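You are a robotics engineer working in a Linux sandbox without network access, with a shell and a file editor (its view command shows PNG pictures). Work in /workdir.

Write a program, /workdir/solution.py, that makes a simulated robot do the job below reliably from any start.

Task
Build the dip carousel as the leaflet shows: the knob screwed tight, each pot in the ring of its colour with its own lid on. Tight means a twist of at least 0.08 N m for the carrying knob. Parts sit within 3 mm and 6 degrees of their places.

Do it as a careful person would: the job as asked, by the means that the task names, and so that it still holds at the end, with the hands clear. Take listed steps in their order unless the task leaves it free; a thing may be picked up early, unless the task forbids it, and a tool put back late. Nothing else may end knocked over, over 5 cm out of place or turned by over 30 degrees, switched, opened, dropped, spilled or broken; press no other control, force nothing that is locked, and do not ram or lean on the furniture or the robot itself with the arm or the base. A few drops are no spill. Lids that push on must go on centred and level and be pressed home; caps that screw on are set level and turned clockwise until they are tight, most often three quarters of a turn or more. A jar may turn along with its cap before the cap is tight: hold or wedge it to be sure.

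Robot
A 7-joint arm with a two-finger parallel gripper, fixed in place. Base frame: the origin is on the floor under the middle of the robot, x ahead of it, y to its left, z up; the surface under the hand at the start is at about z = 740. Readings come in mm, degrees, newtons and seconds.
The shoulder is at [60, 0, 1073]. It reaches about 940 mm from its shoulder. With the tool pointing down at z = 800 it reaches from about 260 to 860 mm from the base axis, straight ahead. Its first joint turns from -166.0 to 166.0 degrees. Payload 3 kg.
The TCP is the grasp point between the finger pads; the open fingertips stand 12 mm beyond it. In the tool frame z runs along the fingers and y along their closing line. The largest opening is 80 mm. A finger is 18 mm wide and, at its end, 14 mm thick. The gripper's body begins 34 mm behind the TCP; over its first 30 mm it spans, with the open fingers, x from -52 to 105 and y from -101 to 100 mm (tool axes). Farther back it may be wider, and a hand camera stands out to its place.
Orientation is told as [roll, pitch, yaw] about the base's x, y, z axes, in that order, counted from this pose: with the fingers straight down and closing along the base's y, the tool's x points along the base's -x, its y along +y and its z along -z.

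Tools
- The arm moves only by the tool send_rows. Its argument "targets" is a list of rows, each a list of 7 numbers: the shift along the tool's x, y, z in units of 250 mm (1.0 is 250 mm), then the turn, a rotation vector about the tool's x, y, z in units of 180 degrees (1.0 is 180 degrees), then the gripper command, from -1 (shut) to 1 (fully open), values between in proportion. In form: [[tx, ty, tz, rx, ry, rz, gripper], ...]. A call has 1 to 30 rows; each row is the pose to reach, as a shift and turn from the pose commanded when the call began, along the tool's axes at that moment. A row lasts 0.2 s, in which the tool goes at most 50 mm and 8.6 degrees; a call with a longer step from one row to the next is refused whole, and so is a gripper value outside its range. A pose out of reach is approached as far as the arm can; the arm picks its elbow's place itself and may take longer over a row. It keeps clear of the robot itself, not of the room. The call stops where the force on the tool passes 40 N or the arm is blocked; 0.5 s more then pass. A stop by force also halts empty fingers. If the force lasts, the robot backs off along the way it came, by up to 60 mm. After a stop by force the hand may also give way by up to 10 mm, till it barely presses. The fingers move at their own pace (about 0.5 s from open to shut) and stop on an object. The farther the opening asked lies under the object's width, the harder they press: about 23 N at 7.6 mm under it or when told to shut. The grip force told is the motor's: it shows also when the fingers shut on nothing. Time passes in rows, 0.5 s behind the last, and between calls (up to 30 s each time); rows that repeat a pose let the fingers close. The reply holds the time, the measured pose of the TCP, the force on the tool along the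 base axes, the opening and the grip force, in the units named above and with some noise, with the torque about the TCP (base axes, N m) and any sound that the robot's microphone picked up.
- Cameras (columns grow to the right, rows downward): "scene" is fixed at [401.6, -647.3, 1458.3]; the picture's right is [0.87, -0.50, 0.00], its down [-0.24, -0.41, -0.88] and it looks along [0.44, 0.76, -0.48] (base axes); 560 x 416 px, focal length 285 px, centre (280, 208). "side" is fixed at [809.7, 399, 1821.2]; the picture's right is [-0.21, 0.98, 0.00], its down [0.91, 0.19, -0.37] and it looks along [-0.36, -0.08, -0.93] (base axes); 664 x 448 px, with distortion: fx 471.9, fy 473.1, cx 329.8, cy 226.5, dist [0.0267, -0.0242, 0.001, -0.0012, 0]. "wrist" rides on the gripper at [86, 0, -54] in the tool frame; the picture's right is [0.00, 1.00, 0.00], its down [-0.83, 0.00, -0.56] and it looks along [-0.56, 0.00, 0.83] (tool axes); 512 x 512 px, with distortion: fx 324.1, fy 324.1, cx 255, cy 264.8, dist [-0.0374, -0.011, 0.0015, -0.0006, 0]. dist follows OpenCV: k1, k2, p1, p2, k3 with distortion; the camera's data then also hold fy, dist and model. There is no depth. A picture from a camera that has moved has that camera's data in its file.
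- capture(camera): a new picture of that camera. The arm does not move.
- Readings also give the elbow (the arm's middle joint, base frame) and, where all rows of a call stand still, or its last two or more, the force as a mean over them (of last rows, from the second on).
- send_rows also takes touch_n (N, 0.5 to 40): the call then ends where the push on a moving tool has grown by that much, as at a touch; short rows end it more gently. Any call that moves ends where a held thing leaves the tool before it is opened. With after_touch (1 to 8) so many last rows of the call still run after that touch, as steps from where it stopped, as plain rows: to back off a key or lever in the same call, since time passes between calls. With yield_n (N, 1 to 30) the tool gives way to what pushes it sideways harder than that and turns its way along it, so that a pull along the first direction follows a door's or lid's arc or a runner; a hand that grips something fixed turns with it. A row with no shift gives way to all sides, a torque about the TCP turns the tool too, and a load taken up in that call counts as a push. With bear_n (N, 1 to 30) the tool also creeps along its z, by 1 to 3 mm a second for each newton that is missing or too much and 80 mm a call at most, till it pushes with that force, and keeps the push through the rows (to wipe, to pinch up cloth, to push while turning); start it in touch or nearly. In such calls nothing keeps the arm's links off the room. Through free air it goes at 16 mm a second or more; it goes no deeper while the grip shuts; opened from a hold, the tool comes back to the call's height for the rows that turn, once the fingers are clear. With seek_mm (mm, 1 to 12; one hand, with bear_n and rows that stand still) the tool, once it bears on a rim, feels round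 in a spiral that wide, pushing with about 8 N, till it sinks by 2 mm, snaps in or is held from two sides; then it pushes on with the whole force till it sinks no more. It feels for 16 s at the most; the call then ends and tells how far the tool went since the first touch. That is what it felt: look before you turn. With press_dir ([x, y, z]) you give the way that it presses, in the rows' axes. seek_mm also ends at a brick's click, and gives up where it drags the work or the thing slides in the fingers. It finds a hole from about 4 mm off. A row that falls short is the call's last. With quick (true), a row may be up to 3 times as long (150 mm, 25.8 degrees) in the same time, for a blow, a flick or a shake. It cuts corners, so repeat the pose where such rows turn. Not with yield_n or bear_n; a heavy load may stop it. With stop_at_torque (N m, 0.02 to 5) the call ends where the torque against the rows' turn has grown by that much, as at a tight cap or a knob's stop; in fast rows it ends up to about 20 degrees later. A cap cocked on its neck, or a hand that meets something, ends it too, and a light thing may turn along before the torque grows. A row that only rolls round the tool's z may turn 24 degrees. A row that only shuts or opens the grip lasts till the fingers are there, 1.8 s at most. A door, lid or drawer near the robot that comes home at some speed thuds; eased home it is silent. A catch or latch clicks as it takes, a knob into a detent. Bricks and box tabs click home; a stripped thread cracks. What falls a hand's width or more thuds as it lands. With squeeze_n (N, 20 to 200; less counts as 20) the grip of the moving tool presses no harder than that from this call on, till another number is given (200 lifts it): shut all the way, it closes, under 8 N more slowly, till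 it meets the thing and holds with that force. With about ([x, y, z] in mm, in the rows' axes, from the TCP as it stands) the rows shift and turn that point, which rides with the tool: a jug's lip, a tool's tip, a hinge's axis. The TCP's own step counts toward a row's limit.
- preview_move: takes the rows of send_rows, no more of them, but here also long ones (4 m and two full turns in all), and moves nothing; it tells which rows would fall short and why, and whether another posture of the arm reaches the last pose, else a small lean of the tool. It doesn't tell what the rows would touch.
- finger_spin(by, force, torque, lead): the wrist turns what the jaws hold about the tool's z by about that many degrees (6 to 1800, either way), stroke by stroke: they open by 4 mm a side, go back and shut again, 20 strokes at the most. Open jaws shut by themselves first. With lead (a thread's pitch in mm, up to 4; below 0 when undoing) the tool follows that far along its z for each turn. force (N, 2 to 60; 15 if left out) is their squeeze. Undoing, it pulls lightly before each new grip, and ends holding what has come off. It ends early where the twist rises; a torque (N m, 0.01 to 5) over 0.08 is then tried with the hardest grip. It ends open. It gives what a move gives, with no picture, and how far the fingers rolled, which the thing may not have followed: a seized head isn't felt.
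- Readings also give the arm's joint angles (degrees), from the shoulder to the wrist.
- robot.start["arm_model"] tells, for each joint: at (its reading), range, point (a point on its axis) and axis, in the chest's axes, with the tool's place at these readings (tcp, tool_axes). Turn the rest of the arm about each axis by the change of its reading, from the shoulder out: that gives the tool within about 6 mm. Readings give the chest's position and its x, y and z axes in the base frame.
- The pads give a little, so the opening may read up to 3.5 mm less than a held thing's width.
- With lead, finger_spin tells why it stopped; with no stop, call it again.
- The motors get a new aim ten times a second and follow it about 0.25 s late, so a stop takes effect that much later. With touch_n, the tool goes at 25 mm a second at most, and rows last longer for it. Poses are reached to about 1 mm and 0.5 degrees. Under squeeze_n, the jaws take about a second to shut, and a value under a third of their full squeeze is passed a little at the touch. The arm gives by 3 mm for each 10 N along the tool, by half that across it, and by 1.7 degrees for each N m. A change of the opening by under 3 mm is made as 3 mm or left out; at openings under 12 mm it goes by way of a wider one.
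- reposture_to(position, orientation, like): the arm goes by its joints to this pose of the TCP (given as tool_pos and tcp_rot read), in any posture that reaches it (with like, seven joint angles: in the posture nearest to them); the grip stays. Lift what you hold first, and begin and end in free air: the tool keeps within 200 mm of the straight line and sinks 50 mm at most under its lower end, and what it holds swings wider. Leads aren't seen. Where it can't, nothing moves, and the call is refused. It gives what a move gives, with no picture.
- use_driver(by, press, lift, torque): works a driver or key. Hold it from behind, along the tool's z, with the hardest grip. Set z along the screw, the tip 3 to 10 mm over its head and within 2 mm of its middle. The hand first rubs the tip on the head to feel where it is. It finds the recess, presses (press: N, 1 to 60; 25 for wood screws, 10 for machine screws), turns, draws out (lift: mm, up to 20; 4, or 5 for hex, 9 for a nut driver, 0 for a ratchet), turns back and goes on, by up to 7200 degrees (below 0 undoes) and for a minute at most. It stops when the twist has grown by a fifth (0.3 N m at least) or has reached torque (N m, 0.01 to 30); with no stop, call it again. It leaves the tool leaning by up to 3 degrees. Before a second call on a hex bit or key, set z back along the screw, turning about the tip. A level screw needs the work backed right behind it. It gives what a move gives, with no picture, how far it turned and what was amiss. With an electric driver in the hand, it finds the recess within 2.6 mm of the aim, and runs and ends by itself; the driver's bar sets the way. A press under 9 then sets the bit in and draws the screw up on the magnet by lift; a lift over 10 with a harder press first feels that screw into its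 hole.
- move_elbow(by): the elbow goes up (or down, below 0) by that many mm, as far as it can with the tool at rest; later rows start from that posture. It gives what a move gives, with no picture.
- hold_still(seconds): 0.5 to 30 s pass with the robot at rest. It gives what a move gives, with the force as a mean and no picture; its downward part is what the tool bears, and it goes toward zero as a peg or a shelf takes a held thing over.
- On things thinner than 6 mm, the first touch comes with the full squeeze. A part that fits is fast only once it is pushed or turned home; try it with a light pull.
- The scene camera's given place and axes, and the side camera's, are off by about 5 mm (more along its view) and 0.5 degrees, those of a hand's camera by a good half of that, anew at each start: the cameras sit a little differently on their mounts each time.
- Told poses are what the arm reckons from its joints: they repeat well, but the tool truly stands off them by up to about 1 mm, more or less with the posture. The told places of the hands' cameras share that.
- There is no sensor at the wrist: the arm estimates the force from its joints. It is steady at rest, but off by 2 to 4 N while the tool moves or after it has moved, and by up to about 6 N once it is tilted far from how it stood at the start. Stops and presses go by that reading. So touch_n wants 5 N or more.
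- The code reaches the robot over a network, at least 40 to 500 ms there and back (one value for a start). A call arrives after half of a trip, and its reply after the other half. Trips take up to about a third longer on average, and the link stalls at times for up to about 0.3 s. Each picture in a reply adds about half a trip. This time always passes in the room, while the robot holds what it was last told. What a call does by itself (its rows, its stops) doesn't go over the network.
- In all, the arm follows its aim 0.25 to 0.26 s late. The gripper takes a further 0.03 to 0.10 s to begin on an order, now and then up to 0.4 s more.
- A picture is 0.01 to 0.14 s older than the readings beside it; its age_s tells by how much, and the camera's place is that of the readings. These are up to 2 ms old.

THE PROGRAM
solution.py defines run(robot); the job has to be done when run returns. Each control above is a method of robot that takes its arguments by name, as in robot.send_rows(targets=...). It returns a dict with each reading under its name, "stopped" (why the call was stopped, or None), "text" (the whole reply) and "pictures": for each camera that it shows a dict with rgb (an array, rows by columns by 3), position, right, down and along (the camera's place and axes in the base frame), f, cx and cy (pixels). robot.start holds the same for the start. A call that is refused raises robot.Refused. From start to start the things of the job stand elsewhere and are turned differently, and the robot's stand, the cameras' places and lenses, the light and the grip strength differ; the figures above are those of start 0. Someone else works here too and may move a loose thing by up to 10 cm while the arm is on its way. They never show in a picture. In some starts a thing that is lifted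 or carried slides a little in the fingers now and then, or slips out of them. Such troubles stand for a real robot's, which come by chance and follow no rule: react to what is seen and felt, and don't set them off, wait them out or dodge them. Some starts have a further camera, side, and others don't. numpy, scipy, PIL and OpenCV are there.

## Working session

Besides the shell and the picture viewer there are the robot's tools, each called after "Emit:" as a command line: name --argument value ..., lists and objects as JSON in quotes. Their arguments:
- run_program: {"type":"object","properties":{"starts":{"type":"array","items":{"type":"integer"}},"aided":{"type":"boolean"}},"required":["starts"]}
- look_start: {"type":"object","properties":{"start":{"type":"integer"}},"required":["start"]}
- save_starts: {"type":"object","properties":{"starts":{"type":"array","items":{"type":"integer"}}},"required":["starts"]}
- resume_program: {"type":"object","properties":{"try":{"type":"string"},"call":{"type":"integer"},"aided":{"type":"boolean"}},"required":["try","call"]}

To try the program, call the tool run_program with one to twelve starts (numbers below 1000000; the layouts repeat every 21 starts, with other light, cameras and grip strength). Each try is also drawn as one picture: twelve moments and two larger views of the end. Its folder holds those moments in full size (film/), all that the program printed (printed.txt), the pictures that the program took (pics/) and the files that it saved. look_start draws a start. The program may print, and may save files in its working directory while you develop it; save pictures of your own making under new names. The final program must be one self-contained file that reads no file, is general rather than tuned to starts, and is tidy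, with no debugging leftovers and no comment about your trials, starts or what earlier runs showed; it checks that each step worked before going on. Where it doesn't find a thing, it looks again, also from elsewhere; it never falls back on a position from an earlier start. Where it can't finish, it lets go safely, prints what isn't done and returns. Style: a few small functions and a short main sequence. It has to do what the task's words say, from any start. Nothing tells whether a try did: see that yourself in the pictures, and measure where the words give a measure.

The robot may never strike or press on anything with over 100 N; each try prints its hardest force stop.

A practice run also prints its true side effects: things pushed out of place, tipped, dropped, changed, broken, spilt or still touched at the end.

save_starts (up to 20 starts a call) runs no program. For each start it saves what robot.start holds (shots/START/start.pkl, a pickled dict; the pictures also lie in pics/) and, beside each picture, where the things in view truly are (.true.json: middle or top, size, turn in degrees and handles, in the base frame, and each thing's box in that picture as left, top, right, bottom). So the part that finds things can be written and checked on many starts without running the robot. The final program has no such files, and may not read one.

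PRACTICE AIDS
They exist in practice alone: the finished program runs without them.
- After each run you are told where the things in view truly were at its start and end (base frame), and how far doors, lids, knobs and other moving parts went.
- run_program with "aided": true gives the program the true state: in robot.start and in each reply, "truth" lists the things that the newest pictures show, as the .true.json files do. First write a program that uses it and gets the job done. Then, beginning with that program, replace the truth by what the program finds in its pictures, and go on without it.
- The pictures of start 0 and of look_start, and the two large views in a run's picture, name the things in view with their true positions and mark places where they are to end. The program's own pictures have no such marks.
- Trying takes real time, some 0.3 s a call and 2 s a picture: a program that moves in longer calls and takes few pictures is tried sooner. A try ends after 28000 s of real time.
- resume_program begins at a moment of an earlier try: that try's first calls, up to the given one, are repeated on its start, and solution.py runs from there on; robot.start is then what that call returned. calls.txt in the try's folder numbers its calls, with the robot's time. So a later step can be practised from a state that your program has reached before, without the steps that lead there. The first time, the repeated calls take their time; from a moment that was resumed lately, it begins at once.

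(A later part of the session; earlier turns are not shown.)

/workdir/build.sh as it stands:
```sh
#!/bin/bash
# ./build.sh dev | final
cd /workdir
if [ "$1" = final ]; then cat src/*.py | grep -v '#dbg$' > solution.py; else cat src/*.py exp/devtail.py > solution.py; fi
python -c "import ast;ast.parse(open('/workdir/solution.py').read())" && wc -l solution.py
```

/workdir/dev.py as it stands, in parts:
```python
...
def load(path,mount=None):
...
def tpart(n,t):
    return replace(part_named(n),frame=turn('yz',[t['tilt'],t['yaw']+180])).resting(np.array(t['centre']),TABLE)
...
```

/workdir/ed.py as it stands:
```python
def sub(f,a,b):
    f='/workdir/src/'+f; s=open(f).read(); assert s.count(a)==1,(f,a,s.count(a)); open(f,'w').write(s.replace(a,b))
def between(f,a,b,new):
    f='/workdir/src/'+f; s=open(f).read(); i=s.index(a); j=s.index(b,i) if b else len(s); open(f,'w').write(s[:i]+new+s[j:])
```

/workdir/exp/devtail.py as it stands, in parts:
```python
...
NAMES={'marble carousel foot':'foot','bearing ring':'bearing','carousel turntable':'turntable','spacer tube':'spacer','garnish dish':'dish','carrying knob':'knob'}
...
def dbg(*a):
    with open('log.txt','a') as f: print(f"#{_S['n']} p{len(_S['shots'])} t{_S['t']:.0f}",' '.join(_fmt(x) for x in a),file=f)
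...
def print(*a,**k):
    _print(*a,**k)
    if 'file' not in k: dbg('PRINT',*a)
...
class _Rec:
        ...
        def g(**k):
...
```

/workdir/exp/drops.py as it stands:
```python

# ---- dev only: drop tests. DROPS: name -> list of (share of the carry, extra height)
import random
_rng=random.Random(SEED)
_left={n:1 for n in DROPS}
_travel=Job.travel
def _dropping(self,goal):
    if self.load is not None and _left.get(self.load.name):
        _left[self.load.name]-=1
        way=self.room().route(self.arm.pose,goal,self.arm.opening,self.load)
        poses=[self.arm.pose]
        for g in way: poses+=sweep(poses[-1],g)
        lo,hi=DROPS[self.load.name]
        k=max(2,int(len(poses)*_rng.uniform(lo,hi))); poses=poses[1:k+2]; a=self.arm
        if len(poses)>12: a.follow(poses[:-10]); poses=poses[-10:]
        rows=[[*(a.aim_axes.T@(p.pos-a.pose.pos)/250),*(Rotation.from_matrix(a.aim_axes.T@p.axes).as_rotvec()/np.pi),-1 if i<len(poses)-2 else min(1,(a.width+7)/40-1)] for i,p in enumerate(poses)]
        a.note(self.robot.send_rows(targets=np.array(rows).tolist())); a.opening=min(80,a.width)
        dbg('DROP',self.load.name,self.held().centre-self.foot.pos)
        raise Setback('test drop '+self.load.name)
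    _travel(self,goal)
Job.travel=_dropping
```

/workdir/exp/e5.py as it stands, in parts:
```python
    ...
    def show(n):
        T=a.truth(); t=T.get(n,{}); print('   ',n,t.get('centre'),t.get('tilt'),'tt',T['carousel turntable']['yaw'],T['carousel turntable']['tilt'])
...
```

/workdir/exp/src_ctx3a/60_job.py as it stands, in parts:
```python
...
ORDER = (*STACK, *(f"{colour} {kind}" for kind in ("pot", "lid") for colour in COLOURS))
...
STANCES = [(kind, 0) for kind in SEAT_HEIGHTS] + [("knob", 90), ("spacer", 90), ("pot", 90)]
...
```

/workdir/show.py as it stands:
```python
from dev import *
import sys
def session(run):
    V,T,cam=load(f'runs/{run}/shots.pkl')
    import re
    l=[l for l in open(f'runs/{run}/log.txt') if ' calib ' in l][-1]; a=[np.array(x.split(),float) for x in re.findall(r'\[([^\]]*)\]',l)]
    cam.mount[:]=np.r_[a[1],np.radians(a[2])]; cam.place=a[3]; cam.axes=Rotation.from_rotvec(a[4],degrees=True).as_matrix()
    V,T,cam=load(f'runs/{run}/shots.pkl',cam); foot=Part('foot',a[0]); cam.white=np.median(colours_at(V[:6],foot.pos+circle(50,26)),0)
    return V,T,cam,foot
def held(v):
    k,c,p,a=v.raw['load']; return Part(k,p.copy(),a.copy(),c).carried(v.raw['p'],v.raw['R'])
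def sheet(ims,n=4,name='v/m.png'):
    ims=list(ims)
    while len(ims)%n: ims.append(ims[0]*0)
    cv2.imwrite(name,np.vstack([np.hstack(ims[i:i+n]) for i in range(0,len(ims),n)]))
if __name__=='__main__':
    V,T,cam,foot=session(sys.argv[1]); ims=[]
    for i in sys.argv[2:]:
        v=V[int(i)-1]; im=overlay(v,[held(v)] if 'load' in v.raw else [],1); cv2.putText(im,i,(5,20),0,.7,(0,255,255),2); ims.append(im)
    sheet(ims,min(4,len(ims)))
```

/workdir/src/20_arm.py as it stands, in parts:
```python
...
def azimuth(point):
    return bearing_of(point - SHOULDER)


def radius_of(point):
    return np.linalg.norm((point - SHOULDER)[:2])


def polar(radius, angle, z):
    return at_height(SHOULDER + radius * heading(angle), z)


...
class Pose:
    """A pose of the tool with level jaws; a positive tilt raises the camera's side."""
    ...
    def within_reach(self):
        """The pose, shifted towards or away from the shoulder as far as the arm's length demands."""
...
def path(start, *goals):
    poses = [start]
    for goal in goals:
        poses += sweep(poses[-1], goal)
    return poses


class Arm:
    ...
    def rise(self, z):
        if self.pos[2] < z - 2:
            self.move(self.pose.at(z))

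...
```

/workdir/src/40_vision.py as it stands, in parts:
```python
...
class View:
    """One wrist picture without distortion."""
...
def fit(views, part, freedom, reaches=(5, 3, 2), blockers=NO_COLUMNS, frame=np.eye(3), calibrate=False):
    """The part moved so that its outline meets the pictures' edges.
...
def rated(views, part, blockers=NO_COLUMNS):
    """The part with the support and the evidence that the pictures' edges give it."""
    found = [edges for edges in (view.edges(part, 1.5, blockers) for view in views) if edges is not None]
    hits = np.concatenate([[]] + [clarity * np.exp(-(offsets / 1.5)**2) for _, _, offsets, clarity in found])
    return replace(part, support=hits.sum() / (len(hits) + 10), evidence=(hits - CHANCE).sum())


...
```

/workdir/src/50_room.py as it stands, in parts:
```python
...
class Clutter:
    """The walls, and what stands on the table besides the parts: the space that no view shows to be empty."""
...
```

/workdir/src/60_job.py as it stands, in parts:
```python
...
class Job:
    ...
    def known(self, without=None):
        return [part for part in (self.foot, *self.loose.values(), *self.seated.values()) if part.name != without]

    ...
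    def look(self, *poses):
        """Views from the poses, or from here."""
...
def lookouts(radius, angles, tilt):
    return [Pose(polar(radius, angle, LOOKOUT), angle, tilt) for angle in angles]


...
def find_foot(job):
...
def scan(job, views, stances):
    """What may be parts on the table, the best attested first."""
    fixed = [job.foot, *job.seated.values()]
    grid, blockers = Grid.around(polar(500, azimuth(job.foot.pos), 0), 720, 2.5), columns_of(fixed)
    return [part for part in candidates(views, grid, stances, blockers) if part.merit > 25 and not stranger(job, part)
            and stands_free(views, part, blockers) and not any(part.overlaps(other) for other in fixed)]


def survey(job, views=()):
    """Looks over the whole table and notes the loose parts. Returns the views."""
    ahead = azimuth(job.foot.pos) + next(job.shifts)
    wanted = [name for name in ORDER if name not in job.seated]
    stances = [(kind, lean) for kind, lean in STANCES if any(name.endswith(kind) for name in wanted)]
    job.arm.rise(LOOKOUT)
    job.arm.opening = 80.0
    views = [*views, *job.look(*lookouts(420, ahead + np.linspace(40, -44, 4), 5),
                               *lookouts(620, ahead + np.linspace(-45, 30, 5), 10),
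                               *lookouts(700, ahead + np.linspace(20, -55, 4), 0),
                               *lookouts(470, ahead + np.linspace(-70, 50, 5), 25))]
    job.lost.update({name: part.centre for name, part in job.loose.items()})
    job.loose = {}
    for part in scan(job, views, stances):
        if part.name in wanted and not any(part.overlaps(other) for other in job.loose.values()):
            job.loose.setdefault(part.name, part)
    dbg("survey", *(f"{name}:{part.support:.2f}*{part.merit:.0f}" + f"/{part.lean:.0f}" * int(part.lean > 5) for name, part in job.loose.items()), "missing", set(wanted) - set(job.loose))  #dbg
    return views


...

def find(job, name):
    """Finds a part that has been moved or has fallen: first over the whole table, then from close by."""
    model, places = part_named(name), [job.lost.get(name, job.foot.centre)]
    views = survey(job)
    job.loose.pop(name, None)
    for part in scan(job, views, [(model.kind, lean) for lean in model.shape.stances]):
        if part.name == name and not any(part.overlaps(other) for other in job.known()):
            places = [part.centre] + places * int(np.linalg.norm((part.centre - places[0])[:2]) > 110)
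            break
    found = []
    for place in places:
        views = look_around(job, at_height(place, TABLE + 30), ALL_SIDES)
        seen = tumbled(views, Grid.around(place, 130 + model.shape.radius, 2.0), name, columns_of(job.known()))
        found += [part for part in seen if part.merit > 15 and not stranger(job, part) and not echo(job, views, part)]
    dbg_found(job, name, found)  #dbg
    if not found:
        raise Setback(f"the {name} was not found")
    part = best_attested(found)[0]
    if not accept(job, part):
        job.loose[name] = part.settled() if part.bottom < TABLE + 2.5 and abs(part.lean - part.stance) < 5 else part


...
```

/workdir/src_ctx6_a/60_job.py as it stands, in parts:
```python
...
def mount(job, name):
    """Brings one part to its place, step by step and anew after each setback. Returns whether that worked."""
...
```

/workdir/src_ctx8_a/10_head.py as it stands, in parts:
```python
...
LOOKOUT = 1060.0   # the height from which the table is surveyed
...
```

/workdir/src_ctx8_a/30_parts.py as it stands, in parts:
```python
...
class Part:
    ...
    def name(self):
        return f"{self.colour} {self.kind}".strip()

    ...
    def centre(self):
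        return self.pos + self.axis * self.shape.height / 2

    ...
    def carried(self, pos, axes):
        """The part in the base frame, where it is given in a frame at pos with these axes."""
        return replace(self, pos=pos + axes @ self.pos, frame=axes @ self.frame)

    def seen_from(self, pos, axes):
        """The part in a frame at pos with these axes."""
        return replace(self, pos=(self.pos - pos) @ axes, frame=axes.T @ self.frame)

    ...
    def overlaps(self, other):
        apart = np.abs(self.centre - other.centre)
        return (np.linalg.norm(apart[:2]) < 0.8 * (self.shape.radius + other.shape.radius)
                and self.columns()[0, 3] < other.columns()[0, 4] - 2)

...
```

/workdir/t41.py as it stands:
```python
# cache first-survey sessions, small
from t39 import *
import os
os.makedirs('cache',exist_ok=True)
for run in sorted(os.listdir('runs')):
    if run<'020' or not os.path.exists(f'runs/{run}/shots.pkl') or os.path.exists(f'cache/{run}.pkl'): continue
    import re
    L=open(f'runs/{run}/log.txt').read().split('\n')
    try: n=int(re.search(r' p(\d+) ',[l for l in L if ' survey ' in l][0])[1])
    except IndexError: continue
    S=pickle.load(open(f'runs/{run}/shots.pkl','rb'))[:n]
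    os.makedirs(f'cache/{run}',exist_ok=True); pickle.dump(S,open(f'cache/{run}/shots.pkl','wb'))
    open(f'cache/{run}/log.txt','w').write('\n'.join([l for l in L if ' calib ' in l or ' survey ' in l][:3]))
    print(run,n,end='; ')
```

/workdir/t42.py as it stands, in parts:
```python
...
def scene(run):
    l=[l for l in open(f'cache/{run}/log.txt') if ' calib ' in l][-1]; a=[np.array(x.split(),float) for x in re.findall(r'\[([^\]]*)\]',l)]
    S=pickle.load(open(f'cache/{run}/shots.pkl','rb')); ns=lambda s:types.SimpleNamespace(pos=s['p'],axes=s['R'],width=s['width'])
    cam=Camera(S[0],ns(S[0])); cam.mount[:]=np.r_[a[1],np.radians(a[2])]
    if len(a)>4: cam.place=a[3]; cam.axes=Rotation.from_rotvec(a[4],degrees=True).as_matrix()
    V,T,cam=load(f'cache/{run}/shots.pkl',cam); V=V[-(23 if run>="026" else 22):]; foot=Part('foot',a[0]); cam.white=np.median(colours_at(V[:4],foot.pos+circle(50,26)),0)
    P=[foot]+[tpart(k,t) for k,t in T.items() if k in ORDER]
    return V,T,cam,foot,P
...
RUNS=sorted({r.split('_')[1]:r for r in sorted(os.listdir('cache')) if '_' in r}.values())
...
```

```bash
cd /workdir && for s in 268 270; do grep -E "calib|survey|confirm|found" runs/035_start$s/log.txt | cut -c1-330 | head -12; done; cat sh2.py; python sh2.py 035_start268:2,8,12,16 035_start270:2,8,12,16
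```

```text
#11 p5 t20 calib [699.32 289.14 740.00] [-0.22 1.16 -1.32] [-0.09 0.38 -1.02] [87.30 0.81 -54.25] [-26.68 -26.82 87.08] [0.65 0.54 0.68 0.68]
#51 p24 t78 survey turntable:0.47*170 dish:0.41*119 yellow lid:0.41*113 yellow pot:0.36*109 spacer:0.44*88 red pot:0.37*88 purple pot:0.38*78 blue pot:0.36*70 bearing:0.37*62 green pot:0.36*58 green lid:0.35*47 blue lid:0.35*42 red lid:0.31*42 missing {'purple lid', 'knob'}
#54 p25 t104 confirm bearing 0.68 [3.01 2.24 0.00] [0.06 -0.02 0.00]
#72 p29 t142 confirm turntable 0.47 [5.90 1.65 0.00] [1.54 1.25 0.00]
#121 p49 t218 survey dish:0.46*139 turntable:0.42*124 yellow pot:0.39*85 purple pot:0.38*70 red pot:0.39*67 purple lid:0.39*62 blue pot:0.36*62 yellow lid:0.38*59 green pot:0.44*57 red lid:0.37*54 blue lid:0.40*50 green lid:0.36*48 missing {'spacer', 'knob'}
#133 p53 t260    found turntable [704.69 580.82 753.17] lean 0.26 sup 0.64 ev 309.97 False T[706, 581, 753] y-175 t0
#133 p53 t260    found turntable [704.70 580.82 753.20] lean 0.25 sup 0.64 ev 309.34 False T[706, 581, 753] y-175 t0
#133 p53 t260    found turntable [704.70 580.79 753.24] lean 0.26 sup 0.64 ev 309.27 False T[706, 581, 753] y-175 t0
#133 p53 t260    found turntable [704.71 580.81 753.17] lean 0.27 sup 0.64 ev 309.07 False T[706, 581, 753] y-175 t0
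#135 p54 t276 confirm turntable 0.60 [0.73 0.10 0.00] [-0.58 -0.08 0.00]
#203 p77 t414 survey dish:0.47*150 red pot:0.45*135 yellow pot:0.41*104 green pot:0.44*87 blue pot:0.38*76 purple pot:0.37*66 red lid:0.39*63 green lid:0.41*60 purple lid:0.35*55 yellow lid:0.34*41 blue lid:0.35*36 spacer:0.36*28 knob:0.34*28/90 missing set()
#216 p81 t456    found spacer [773.82 442.66 764.19] lean 0.20 sup 0.50 ev 109.34 False T[775, 442, 765] y-122 t0
#11 p5 t23 calib [698.84 290.19 740.00] [0.96 1.09 -7.36] [-0.05 0.25 -0.44] [85.70 -0.90 -54.15] [-26.73 -26.76 87.06] [0.68 0.53 0.68 0.71]
#51 p24 t94 survey turntable:0.54*336 dish:0.50*216 yellow pot:0.51*203 yellow lid:0.46*172 blue pot:0.45*157 bearing:0.48*148 red lid:0.41*134 red pot:0.40*132 purple pot:0.46*128 green lid:0.38*105 green pot:0.39*91 blue lid:0.38*78 purple lid:0.34*47 knob:0.42*45/90 spacer:0.34*44 missing set()
#57 p25 t129 confirm bearing 0.70 [2.53 2.17 0.00] [-1.04 0.42 0.00]
#75 p29 t174 confirm turntable 0.14 [0.09 -1.29 0.00] [-32.95 -50.65 0.00]
#119 p49 t258 survey turntable:0.54*225 yellow pot:0.52*202 dish:0.53*185 blue pot:0.55*168 purple pot:0.50*164 green pot:0.47*148 red pot:0.48*137 yellow lid:0.47*103 green lid:0.44*101 blue lid:0.45*94 red lid:0.41*83 purple lid:0.40*65 knob:0.42*43/90 spacer:0.36*33 missing set()
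#128 p53 t295    found turntable [730.94 587.08 753.36] lean 0.24 sup 0.71 ev 347.00 False T[733, 586, 753] y-14 t0
#128 p53 t295    found turntable [730.95 587.09 753.32] lean 0.25 sup 0.71 ev 346.90 False T[733, 586, 753] y-14 t0
#128 p53 t295    found turntable [730.96 587.10 753.29] lean 0.27 sup 0.71 ev 345.32 False T[733, 586, 753] y-14 t0
#128 p53 t295    found turntable [730.96 587.10 753.29] lean 0.27 sup 0.71 ev 345.25 False T[733, 586, 753] y-14 t0
#130 p54 t316 confirm turntable 0.63 [1.17 -0.06 0.00] [-0.89 1.02 0.00]
#148 p58 t380 confirm spacer 0.66 [2.84 1.74 0.00] [-1.03 0.72 0.00]
#167 p62 t428 confirm dish 0.73 [3.90 1.66 0.00] [-0.88 -0.22 0.00]
from show import *
def part_session(run,idx):
    import re
    S=pickle.load(open(f'runs/{run}/shots.pkl','rb')); pickle.dump([S[i-1] for i in [1,2,3,4,5,6,*idx]],open('/tmp/s.pkl','wb'))
    l=[l for l in open(f'runs/{run}/log.txt') if ' calib ' in l][-1]; a=[np.array(x.split(),float) for x in re.findall(r'\[([^\]]*)\]',l)]
    V,T,cam=load('/tmp/s.pkl'); cam.mount[:]=np.r_[a[1],np.radians(a[2])]; cam.place=a[3]; cam.axes=Rotation.from_rotvec(a[4],degrees=True).as_matrix()
    V,T,cam=load('/tmp/s.pkl',cam); foot=Part('foot',a[0]); cam.white=np.median(colours_at(V[:6],foot.pos+circle(50,26)),0)
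    return V[6:],T,cam,foot
if __name__=='__main__':
    ims=[]
    for spec in sys.argv[1:]:
        run,idx=spec.split(':'); idx=list(map(int,idx.split(',')))
        for i,v in zip(idx,part_session(run,idx)[0]):
            im=overlay(v,[]); cv2.putText(im,f'{run} {i}',(5,20),0,.7,(0,255,255),2); ims.append(im)
    sheet(ims,4)
```

View /workdir/v/m.png

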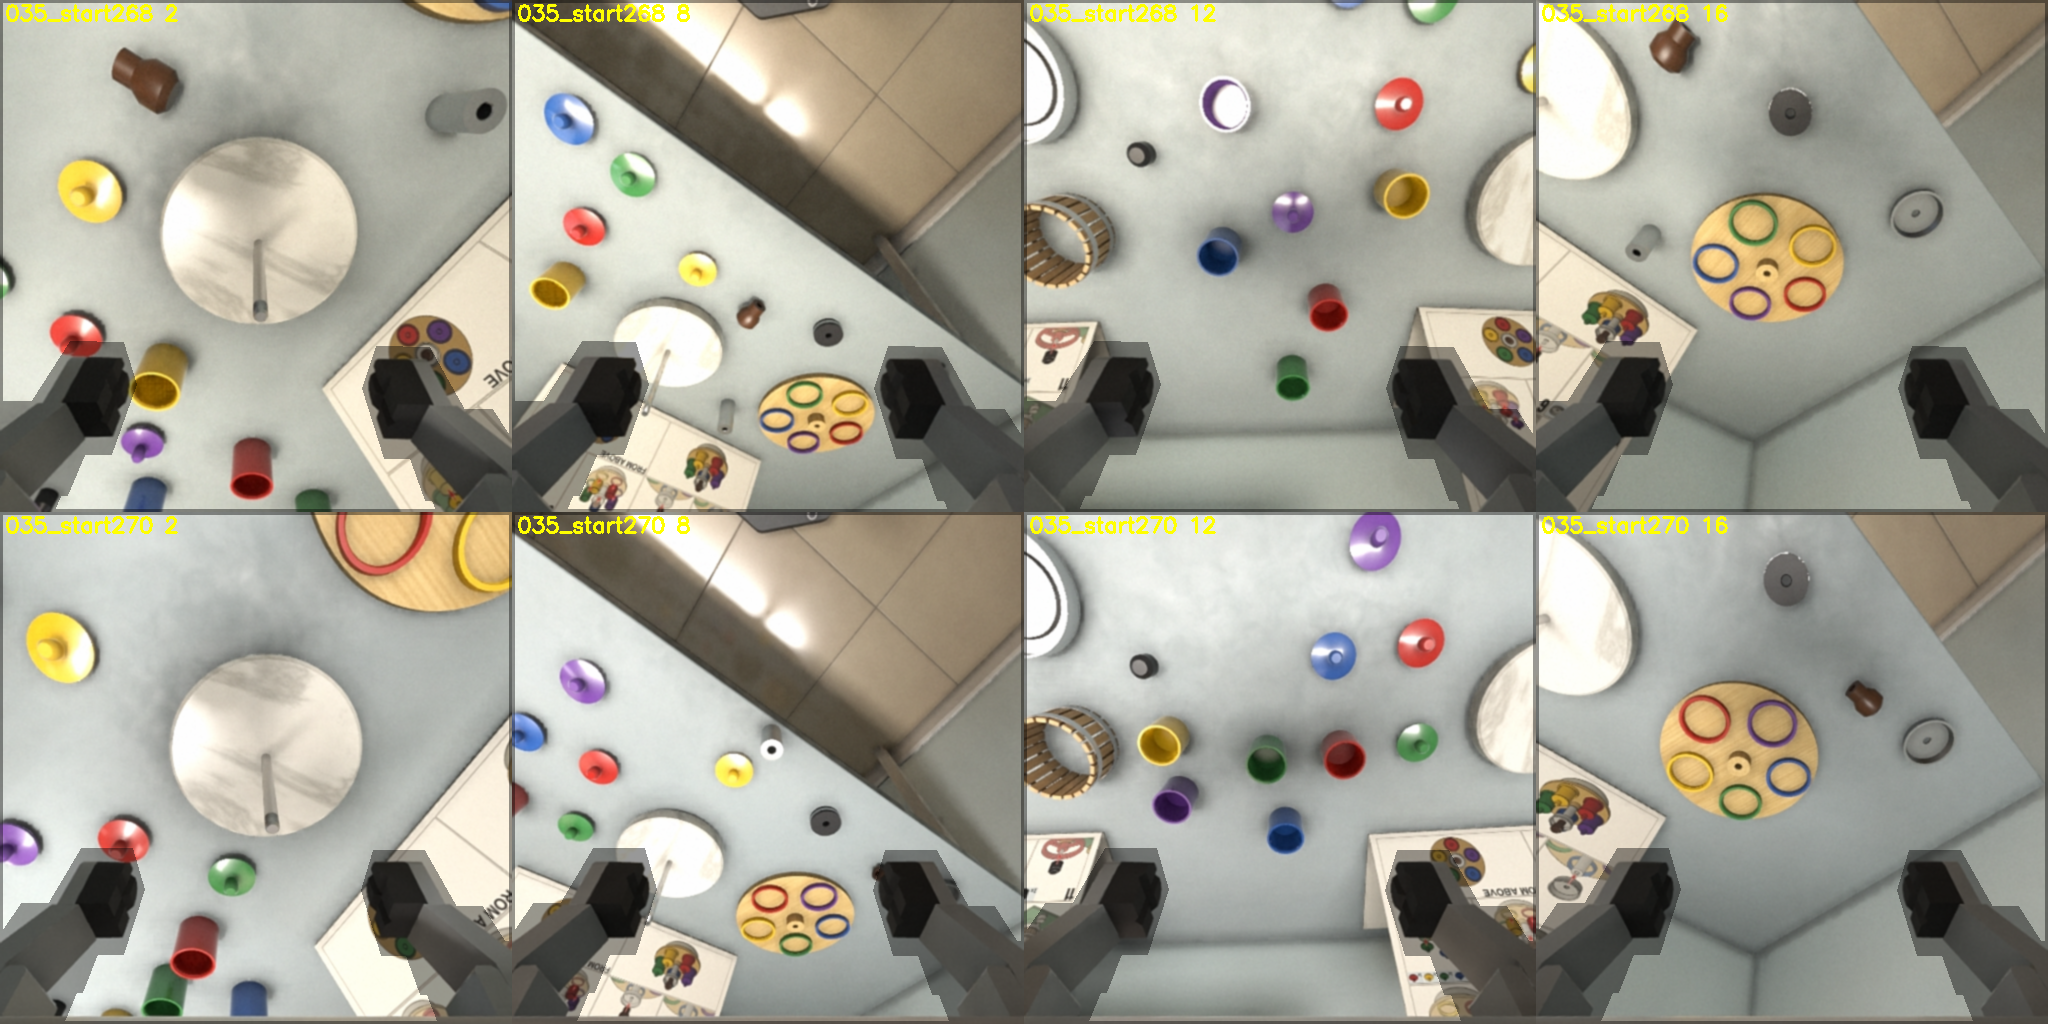

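```bash
cd /workdir && python t41.py >/dev/null; cat > t64.py <<'E'
from t42 import *
def score(V,P):
    F=[fit(V,p,(5,5,0,0,0,15)) for p in P[1:]]
    return '%.2f/%.2f err %.1f'%(np.median([f.support for f in F]),min(f.support for f in F),np.median([np.linalg.norm((f.centre-p.centre)[:2]) for f,p in zip(F,P[1:])])),F
for run in sys.argv[1:]:
    V,T,cam,foot,P=scene(run); m0=cam.mount.copy()
    f=lambda:np.round(np.r_[cam.mount[:3],np.degrees(cam.mount[3:])],2)
    s,F=score(V,P); print(run,'as is',s,f(),np.round([rated([v],foot).support for v in V[:4]],2))
    f2=fit(V,foot,(10,10,0,0,0,0),(5,3,2,2,2),calibrate=True); print('     foot all',score(V,P)[0],f(),np.round(f2.pos,1),np.round([rated([v],f2).support for v in V[:4]],2))
    for k in range(3):
        for p in F: fit(V,p,(5,5,0,0,0,15),(3,2),calibrate=True)
    s,F=score(V,P); print('     parts   ',s,f())
E
python t64.py 035_start268 035_start270 034_start258 034_start261 035_start265 034_start251
```

```text
035_start268 as is 0.35/0.28 err 2.1 [-0.22  1.16 -1.32 -0.09  0.38 -1.02] [0.65 0.54 0.68 0.68]
     foot all 0.63/0.57 err 1.2 [ 0.9  -0.24 -1.14 -0.4   0.12 -0.12] [699.6 288.9 740. ] [0.63 0.56 0.63 0.62]
     parts    0.63/0.59 err 1.4 [ 1.2  -0.33 -0.99 -0.46  0.01 -0.09]
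035_start270 as is 0.42/0.28 err 1.7 [ 0.96  1.09 -7.36 -0.05  0.25 -0.44] [0.68 0.53 0.68 0.71]
     foot all 0.61/0.53 err 1.3 [ 1.44  0.39 -7.33 -0.21  0.15  0.28] [698.9 290.  740. ] [0.66 0.52 0.61 0.66]
     parts    0.62/0.53 err 1.6 [ 1.34 -0.39 -7.09 -0.28 -0.02  0.29]
034_start258 as is 0.51/0.43 err 1.7 [-2.88  1.67  1.25  0.09  0.14 -0.5 ] [0.71 0.57 0.67 0.73]
     foot all 0.68/0.60 err 1.1 [-2.37  0.35  1.85 -0.16  0.01 -0.04] [465.8 523.  740. ] [0.71 0.59 0.65 0.71]
     parts    0.65/0.60 err 1.0 [-2.37  0.4   1.64 -0.19  0.02 -0.03]
034_start261 as is 0.65/0.57 err 0.6 [-1.62  0.54 -5.66  0.1  -0.14 -0.19] [0.67 0.6  0.66 0.73]
     foot all 0.65/0.58 err 0.5 [-1.44  0.37 -5.74  0.06 -0.18 -0.24] [699.9 289.8 740. ] [0.67 0.59 0.67 0.72]
     parts    0.65/0.58 err 0.5 [-1.18  0.36 -5.78  0.05 -0.23 -0.24]
035_start265 as is 0.64/0.56 err 0.4 [ 0.69  1.03 -0.33  0.21  0.34  0.05] [0.69 0.54 0.67 0.72]
     foot all 0.64/0.56 err 0.6 [ 0.52  0.57 -0.27  0.1   0.37  0.05] [700.4 289.8 740. ] [0.68 0.54 0.67 0.72]
     parts    0.63/0.56 err 0.6 [ 0.77  0.53 -0.75  0.08  0.33  0.12]
034_start251 as is 0.58/0.53 err 1.0 [-3.33  0.6  -2.61  0.35  0.26 -0.18] [0.65 0.56 0.69 0.71]
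     foot all 0.67/0.62 err 0.3 [-3.   -1.46 -2.64 -0.09  0.18 -0.1 ] [599.9 289.8 740. ] [0.64 0.56 0.67 0.7 ]
     parts    0.67/0.60 err 0.3 [-3.21 -1.62 -2.8  -0.15  0.19 -0.1 ]
```

```bash
cd /workdir && cat > t65.py <<'E'
from t42 import *
for run in sys.argv[1:]:
    V,T,cam,foot,P=scene(run)
    S=pickle.load(open(f'runs/{run}/shots.pkl','rb'))
    idx=[i for i,s in enumerate(S) if 'load' in s and s['load'][0] in('pot','lid','bearing','spacer','dish')]
    def view(s):
        s=dict(s,rgb=cv2.imdecode(s['rgb'],1)); return View(s,types.SimpleNamespace(pos=s['p'],axes=s['R'],width=s['width']),cam)
    W=[(view(S[i-1]),view(S[i]),S[i-1],S[i]) for i in idx]
    def ev():
        Y,E,C,SU=[],[],[],[]
        for vc,vl,sc,sl in W:
            kind,col,pos,frame=sl['load']; p=Part(kind,pos,frame,col).carried(sl['p'],sl['R'])
            f=fit([vl],p,(3,3,3,0,0,0),(8,6,4,3,2)); l=f.seen_from(sl['p'],sl['R']); Y.append(l.centre[1]); SU.append(f.support)
            t=[t for t in sl['truth'] if NAMES.get(t['name'])==p.name]
            if t: E.append((f.centre-t[0]['centre'])@sl['R'])
            t=[t for t in sc['truth'] if NAMES.get(t['name'])==p.name]
            if t:
                q=tpart(p.name,t[0]); g=fit([vc],q,(5,5,0,0,0,0),(6,4,3,2)); C.append([*((g.centre-q.centre)@sc['R'])[:2],g.support])
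        return 'y %.2f sup %.2f'%(np.median(Y),np.median(SU)),np.round(np.median(E,0),1),np.round(np.median(C,0),2)
    a=ev(); fit(V,foot,(10,10,0,0,0,0),(5,3,2,2,2),calibrate=True); print(run[4:],*a,'|',*ev(),flush=True)
E
python t65.py $(ls runs | grep -E '^03[45]_')
```

```text
start251 y 0.07 sup 0.64 [-1.3 -0.1 -0.8] [-1.13 -0.11  0.58] | y 0.21 sup 0.62 [ 0.1  0.  -0.2] [-0.2   0.02  0.59]
start252 y 0.03 sup 0.61 [-0.8  0.5 -0.7] [-1.07  0.33  0.6 ] | y 0.00 sup 0.61 [-0.8  0.5 -0.7] [-0.98  0.32  0.6 ]
start253 y -0.16 sup 0.61 [-0.7 -0.1 -0.3] [-0.73  0.09  0.62] | y 0.09 sup 0.60 [-0.1  0.1 -0.1] [-0.45  0.3   0.61]
start254 y -0.06 sup 0.59 [-0.1 -0.3  0.3] [ 0.54 -0.37  0.61] | y -0.04 sup 0.59 [-0.1 -0.3  0.4] [ 0.59 -0.3   0.61]
start255 y 0.09 sup 0.65 [-0.5  0.1 -0.8] [-1.04  0.12  0.64] | y -0.10 sup 0.65 [ 0.  -0.1 -0.8] [-0.63 -0.03  0.63]
start256 y -0.09 sup 0.60 [-0.6 -0.3 -0.3] [-0.76 -0.65  0.6 ] | y -0.10 sup 0.60 [-0.4 -0.3 -0.3] [-0.67 -0.62  0.6 ]
start257 y -0.03 sup 0.60 [-0.5 -0.3 -0.3] [-0.73 -0.05  0.67] | y -0.11 sup 0.59 [-0.1 -0.4 -0.4] [-0.55 -0.12  0.65]
start258 y -0.17 sup 0.62 [-0.5  0.6 -0.5] [-0.45  0.91  0.69] | y -0.14 sup 0.63 [0.1 0.6 0.2] [0.36 1.02 0.67]
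start259 y -0.02 sup 0.61 [-0.4  0.  -0.3] [-0.62 -0.89  0.6 ] | y -0.02 sup 0.62 [-0.4  0.  -0.5] [-0.71 -0.85  0.59]
start260 y -0.03 sup 0.59 [-0.4 -0.  -0.6] [-0.71  0.04  0.6 ] | y -0.04 sup 0.58 [-0.1 -0.  -0.5] [-0.53  0.04  0.6 ]
start261 y -0.02 sup 0.61 [-0.5 -0.1 -0.4] [-0.55  0.01  0.62] | y 0.11 sup 0.61 [-0.3  0.1 -0.4] [-0.47  0.07  0.62]
start262 y -0.14 sup 0.64 [-0.1 -0.2 -0.4] [-0.22 -0.06  0.66] | y 0.06 sup 0.64 [-0.1  0.  -0.4] [-0.18  0.07  0.66]
start263 y 0.20 sup 0.60 [-0.3  0.1 -0.5] [-0.69  0.15  0.61] | y 0.20 sup 0.60 [-0.3  0.2 -0.6] [-0.83  0.1   0.6 ]
start264 y 0.07 sup 0.62 [-0.1  0.1 -0.5] [-0.33  0.43  0.65] | y 0.18 sup 0.63 [-0.2  0.2 -0.4] [-0.37  0.51  0.65]
start265 y -0.01 sup 0.62 [-0.5  0.  -0.2] [-0.37 -0.19  0.61] | y -0.14 sup 0.63 [-0.2 -0.1 -0. ] [-0.11 -0.28  0.62]
start266 y -0.08 sup 0.57 [-0.7 -0.  -0.1] [-0.28 -0.19  0.61] | y -0.14 sup 0.58 [-0.2 -0.1 -0.1] [-0.12 -0.25  0.61]
start267 y -0.03 sup 0.62 [-0.1 -0.1 -0.4] [-0.3  -0.26  0.66] | y 0.03 sup 0.61 [ 0.1 -0.1 -0.5] [-0.17 -0.15  0.66]
start268 y -0.36 sup 0.63 [-0.7 -0.2 -0.4] [-0.75 -0.33  0.66] | y -0.28 sup 0.63 [ 0.3 -0.1  0. ] [-0.03  0.25  0.64]
start269 y -0.13 sup 0.59 [ 0.2 -0.2 -0.2] [-0.09 -0.18  0.62] | y -0.15 sup 0.59 [ 0.2 -0.2 -0.4] [-0.18 -0.1   0.61]
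start270 y -0.42 sup 0.64 [-0.7  0.8 -0.2] [-0.48  0.41  0.69] | y -0.58 sup 0.64 [-0.4  0.6  0. ] [-0.14  0.66  0.7 ]
start271 y 0.05 sup 0.61 [-0.3  0.1 -0.1] [-0.11  0.09  0.63] | y -0.16 sup 0.60 [-0.3 -0.1  0. ] [-0.05 -0.03  0.63]
start272 y -0.02 sup 0.63 [-0.2 -0.  -0.4] [-0.41 -0.13  0.66] | y -0.06 sup 0.63 [-0.2 -0.1 -0.4] [-0.36 -0.13  0.66]
start273 y -0.18 sup 0.62 [-0.1 -0.4 -0.5] [ 0.09 -0.52  0.63] | y -0.11 sup 0.60 [ 0.2 -0.4 -0.3] [ 0.33 -0.45  0.62]
start274 y -0.21 sup 0.64 [ 0.1 -0.  -0.3] [-0.09 -0.15  0.66] | y -0.06 sup 0.64 [0.3 0.2 0. ] [0.15 0.06 0.66]
```

```bash
cd /workdir && cat > /tmp/e3.py <<'E'
import sys; sys.path.insert(0,'/workdir')
from ed import *
between('60_job.py','def survey(','def find(job',"""def survey(job):
    \"\"\"Views of the whole table.\"\"\"
    ahead = azimuth(job.foot.pos) + next(job.shifts)
    job.arm.rise(LOOKOUT)
    job.arm.opening = 80.0
    return job.look(*lookouts(420, ahead + np.linspace(40, -44, 4), 5),
                    *lookouts(620, ahead + np.linspace(-45, 30, 5), 10),
                    *lookouts(700, ahead + np.linspace(20, -55, 4), 0),
                    *lookouts(470, ahead + np.linspace(-70, 50, 5), 25))


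def take_stock(job, views):
    \"\"\"Notes the loose parts that the views show.\"\"\"
    wanted = [name for name in ORDER if name not in job.seated]
    stances = [(kind, lean) for kind, lean in STANCES if any(name.endswith(kind) for name in wanted)]
    job.lost.update({name: part.centre for name, part in job.loose.items()})
    job.loose = {}
    for part in scan(job, views, stances):
        if part.name in wanted and not any(part.overlaps(other) for other in job.loose.values()):
            job.loose.setdefault(part.name, part)
    dbg("survey", *(f"{name}:{part.support:.2f}*{part.merit:.0f}" + f"/{part.lean:.0f}" * int(part.lean > 5) for name, part in job.loose.items()), "missing", set(wanted) - set(job.loose))  #dbg


def get_bearings(job):
    \"\"\"Finds the foot, the parts and whatever else stands on the table. The wide views refine the camera's mount.\"\"\"
    views = find_foot(job)
    job.arm.rise(LOOKOUT)
    behind = polar(radius_of(job.foot.pos) + 170, azimuth(job.foot.pos) - 15, LOOKOUT)
    views += job.look(Pose(behind, azimuth(behind) + 135, 15).within_reach())   # shows how the leaflet leans back
    views += survey(job)
    job.foot = fit(views, job.foot, (10, 10, 0, 0, 0, 0), (5, 3, 2, 2, 2), calibrate=True)
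    dbg("calib", job.foot.pos, job.camera.mount[:3], np.degrees(job.camera.mount[3:]), job.camera.place, Rotation.from_matrix(job.camera.axes).as_rotvec(degrees=True), [rated([view], job.foot).support for view in views[:4]])  #dbg
    take_stock(job, views)
    job.first_views, job.first_parts = views, job.known()
    job.clutter = Clutter(views, job.first_parts, job.foot)


""")
sub('60_job.py',"""    views = survey(job)
    job.loose.pop""","""    views = survey(job)
    take_stock(job, views)
    job.loose.pop""")
E
python /tmp/e3.py; cat > t66.py <<'E'
from t42 import *
class J:
    first_views=[]; first_parts=[]; seated={}
for run in [r for r in RUNS if r>=sys.argv[1] and r<sys.argv[2]]:
    V,T,cam,foot,P=scene(run); j=J(); j.lost={}; j.loose={}
    j.foot=fit(V,foot,(10,10,0,0,0,0),(5,3,2,2,2),calibrate=True); take_stock(j,V)
    e={p.name:np.linalg.norm((j.loose[p.name].centre-p.centre)[:2]) if p.name in j.loose else 999 for p in P[1:]}
    print(run[4:],len(j.loose),'minsup %.2f minmerit %.0f maxerr %.1f'%(min(p.support for p in j.loose.values()),min(p.merit for p in j.loose.values()),max(e.values())),end=' | ',flush=True)
E
(timeout 560 python t66.py 030 034 > /tmp/a.txt &  timeout 560 python t66.py 034 040 > /tmp/b.txt; wait); cat /tmp/a.txt; echo; cat /tmp/b.txt
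```

```text
start216 15 minsup 0.61 minmerit 229 maxerr 0.9 | start217 15 minsup 0.53 minmerit 136 maxerr 1.2 | start218 15 minsup 0.57 minmerit 192 maxerr 1.6 | start219 15 minsup 0.57 minmerit 253 maxerr 1.4 | start220 15 minsup 0.61 minmerit 189 maxerr 1.2 | start221 15 minsup 0.60 minmerit 212 maxerr 0.8 | start222 15 minsup 0.53 minmerit 97 maxerr 1.7 | start223 15 minsup 0.57 minmerit 229 maxerr 1.2 | start224 15 minsup 0.61 minmerit 137 maxerr 1.1 | start225 15 minsup 0.59 minmerit 178 maxerr 1.1 | start226 15 minsup 0.55 minmerit 188 maxerr 1.2 | start227 15 minsup 0.57 minmerit 126 maxerr 0.8 | start228 15 minsup 0.60 minmerit 137 maxerr 1.5 | start229 15 minsup 0.47 minmerit 89 maxerr 1.2 | start230 15 minsup 0.55 minmerit 179 maxerr 1.5 | start231 15 minsup 0.63 minmerit 224 maxerr 0.7 | start232 15 minsup 0.62 minmerit 221 maxerr 1.0 | start242 15 minsup 0.57 minmerit 176 maxerr 0.7 | start245 15 minsup 0.61 minmerit 135 maxerr 2.7 | 
start251 15 minsup 0.62 minmerit 244 maxerr 0.9 | start252 15 minsup 0.55 minmerit 160 maxerr 1.2 | start253 15 minsup 0.59 minmerit 208 maxerr 1.1 | start254 15 minsup 0.59 minmerit 174 maxerr 1.4 | start255 15 minsup 0.63 minmerit 177 maxerr 0.9 | start256 15 minsup 0.58 minmerit 196 maxerr 1.1 | start257 15 minsup 0.60 minmerit 309 maxerr 0.8 | start258 15 minsup 0.61 minmerit 201 maxerr 1.7 | start259 15 minsup 0.59 minmerit 147 maxerr 2.2 | start260 15 minsup 0.60 minmerit 210 maxerr 1.0 | start261 15 minsup 0.58 minmerit 271 maxerr 1.0 | start262 15 minsup 0.55 minmerit 177 maxerr 1.0 | start263 15 minsup 0.60 minmerit 190 maxerr 0.9 | start264 15 minsup 0.62 minmerit 138 maxerr 1.1 | start265 15 minsup 0.56 minmerit 232 maxerr 1.1 | start266 15 minsup 0.50 minmerit 104 maxerr 1.0 | start267 15 minsup 0.57 minmerit 171 maxerr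 1.2 | start268 15 minsup 0.57 minmerit 224 maxerr 1.7 | start269 15 minsup 0.61 minmerit 146 maxerr 0.8 | start270 15 minsup 0.53 minmerit 109 maxerr 2.0 | start271 15 minsup 0.59 minmerit 198 maxerr 1.1 | start272 15 minsup 0.59 minmerit 228 maxerr 1.0 | start273 15 minsup 0.56 minmerit 165 maxerr 1.3 | start274 15 minsup 0.62 minmerit 222 maxerr 0.9 | Traceback (most recent call last):
  File "/workdir/t66.py", line 5, in <module>
    V,T,cam,foot,P=scene(run); j=J(); j.lost={}; j.loose={}
                   ~~~~~^^^^^
  File "/workdir/t42.py", line 4, in scene
    l=[l for l in open(f'cache/{run}/log.txt') if ' calib ' in l][-1]; a=[np.array(x.split(),float) for x in re.findall(r'\[([^\]]*)\]',l)]
      ~~~~~~~~~~~~~~~~~~~~~~~~~~~~~~~~~~~~~~~~~~~~~~~~~~~~~~~~~~~^^^^
IndexError: list index out of range
```

```bash
cd /workdir && rm -rf cache/033_start250; cat mkdrop.sh
```

```text
#!/bin/bash
# mkdrop.sh seed lo hi [names...]
cd /workdir; ./build.sh dev >/dev/null
s=$1; lo=$2; hi=$3; shift 3
echo "SEED=$s; DROPS={n:($lo,$hi) for n in ORDER if any(k in n for k in '''${*:-a e i o}'''.split())}" >> solution.py
cat exp/drops.py >> solution.py
```

```bash
cd /workdir && cat exp/drops.py; ./mkdrop.sh 11 0.05 0.9 spacer dish green; tail -c 100 solution.py >/dev/null
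```

```text
# ---- dev only: drop tests. DROPS: name -> list of (share of the carry, extra height)
import random
_rng=random.Random(SEED)
_left={n:1 for n in DROPS}
_travel=Job.travel
def _dropping(self,goal):
    if self.load is not None and _left.get(self.load.name):
        _left[self.load.name]-=1
        way=self.room().route(self.arm.pose,goal,self.arm.opening,self.load)
        poses=[self.arm.pose]
        for g in way: poses+=sweep(poses[-1],g)
        lo,hi=DROPS[self.load.name]
        k=max(2,int(len(poses)*_rng.uniform(lo,hi))); poses=poses[1:k+2]; a=self.arm
        if len(poses)>12: a.follow(poses[:-10]); poses=poses[-10:]
        rows=[[*(a.aim_axes.T@(p.pos-a.pose.pos)/250),*(Rotation.from_matrix(a.aim_axes.T@p.axes).as_rotvec()/np.pi),-1 if i<len(poses)-2 else min(1,(a.width+7)/40-1)] for i,p in enumerate(poses)]
        a.note(self.robot.send_rows(targets=np.array(rows).tolist())); a.opening=min(80,a.width)
        dbg('DROP',self.load.name,self.held().centre-self.foot.pos)
        raise Setback('test drop '+self.load.name)
    _travel(self,goal)
Job.travel=_dropping
```

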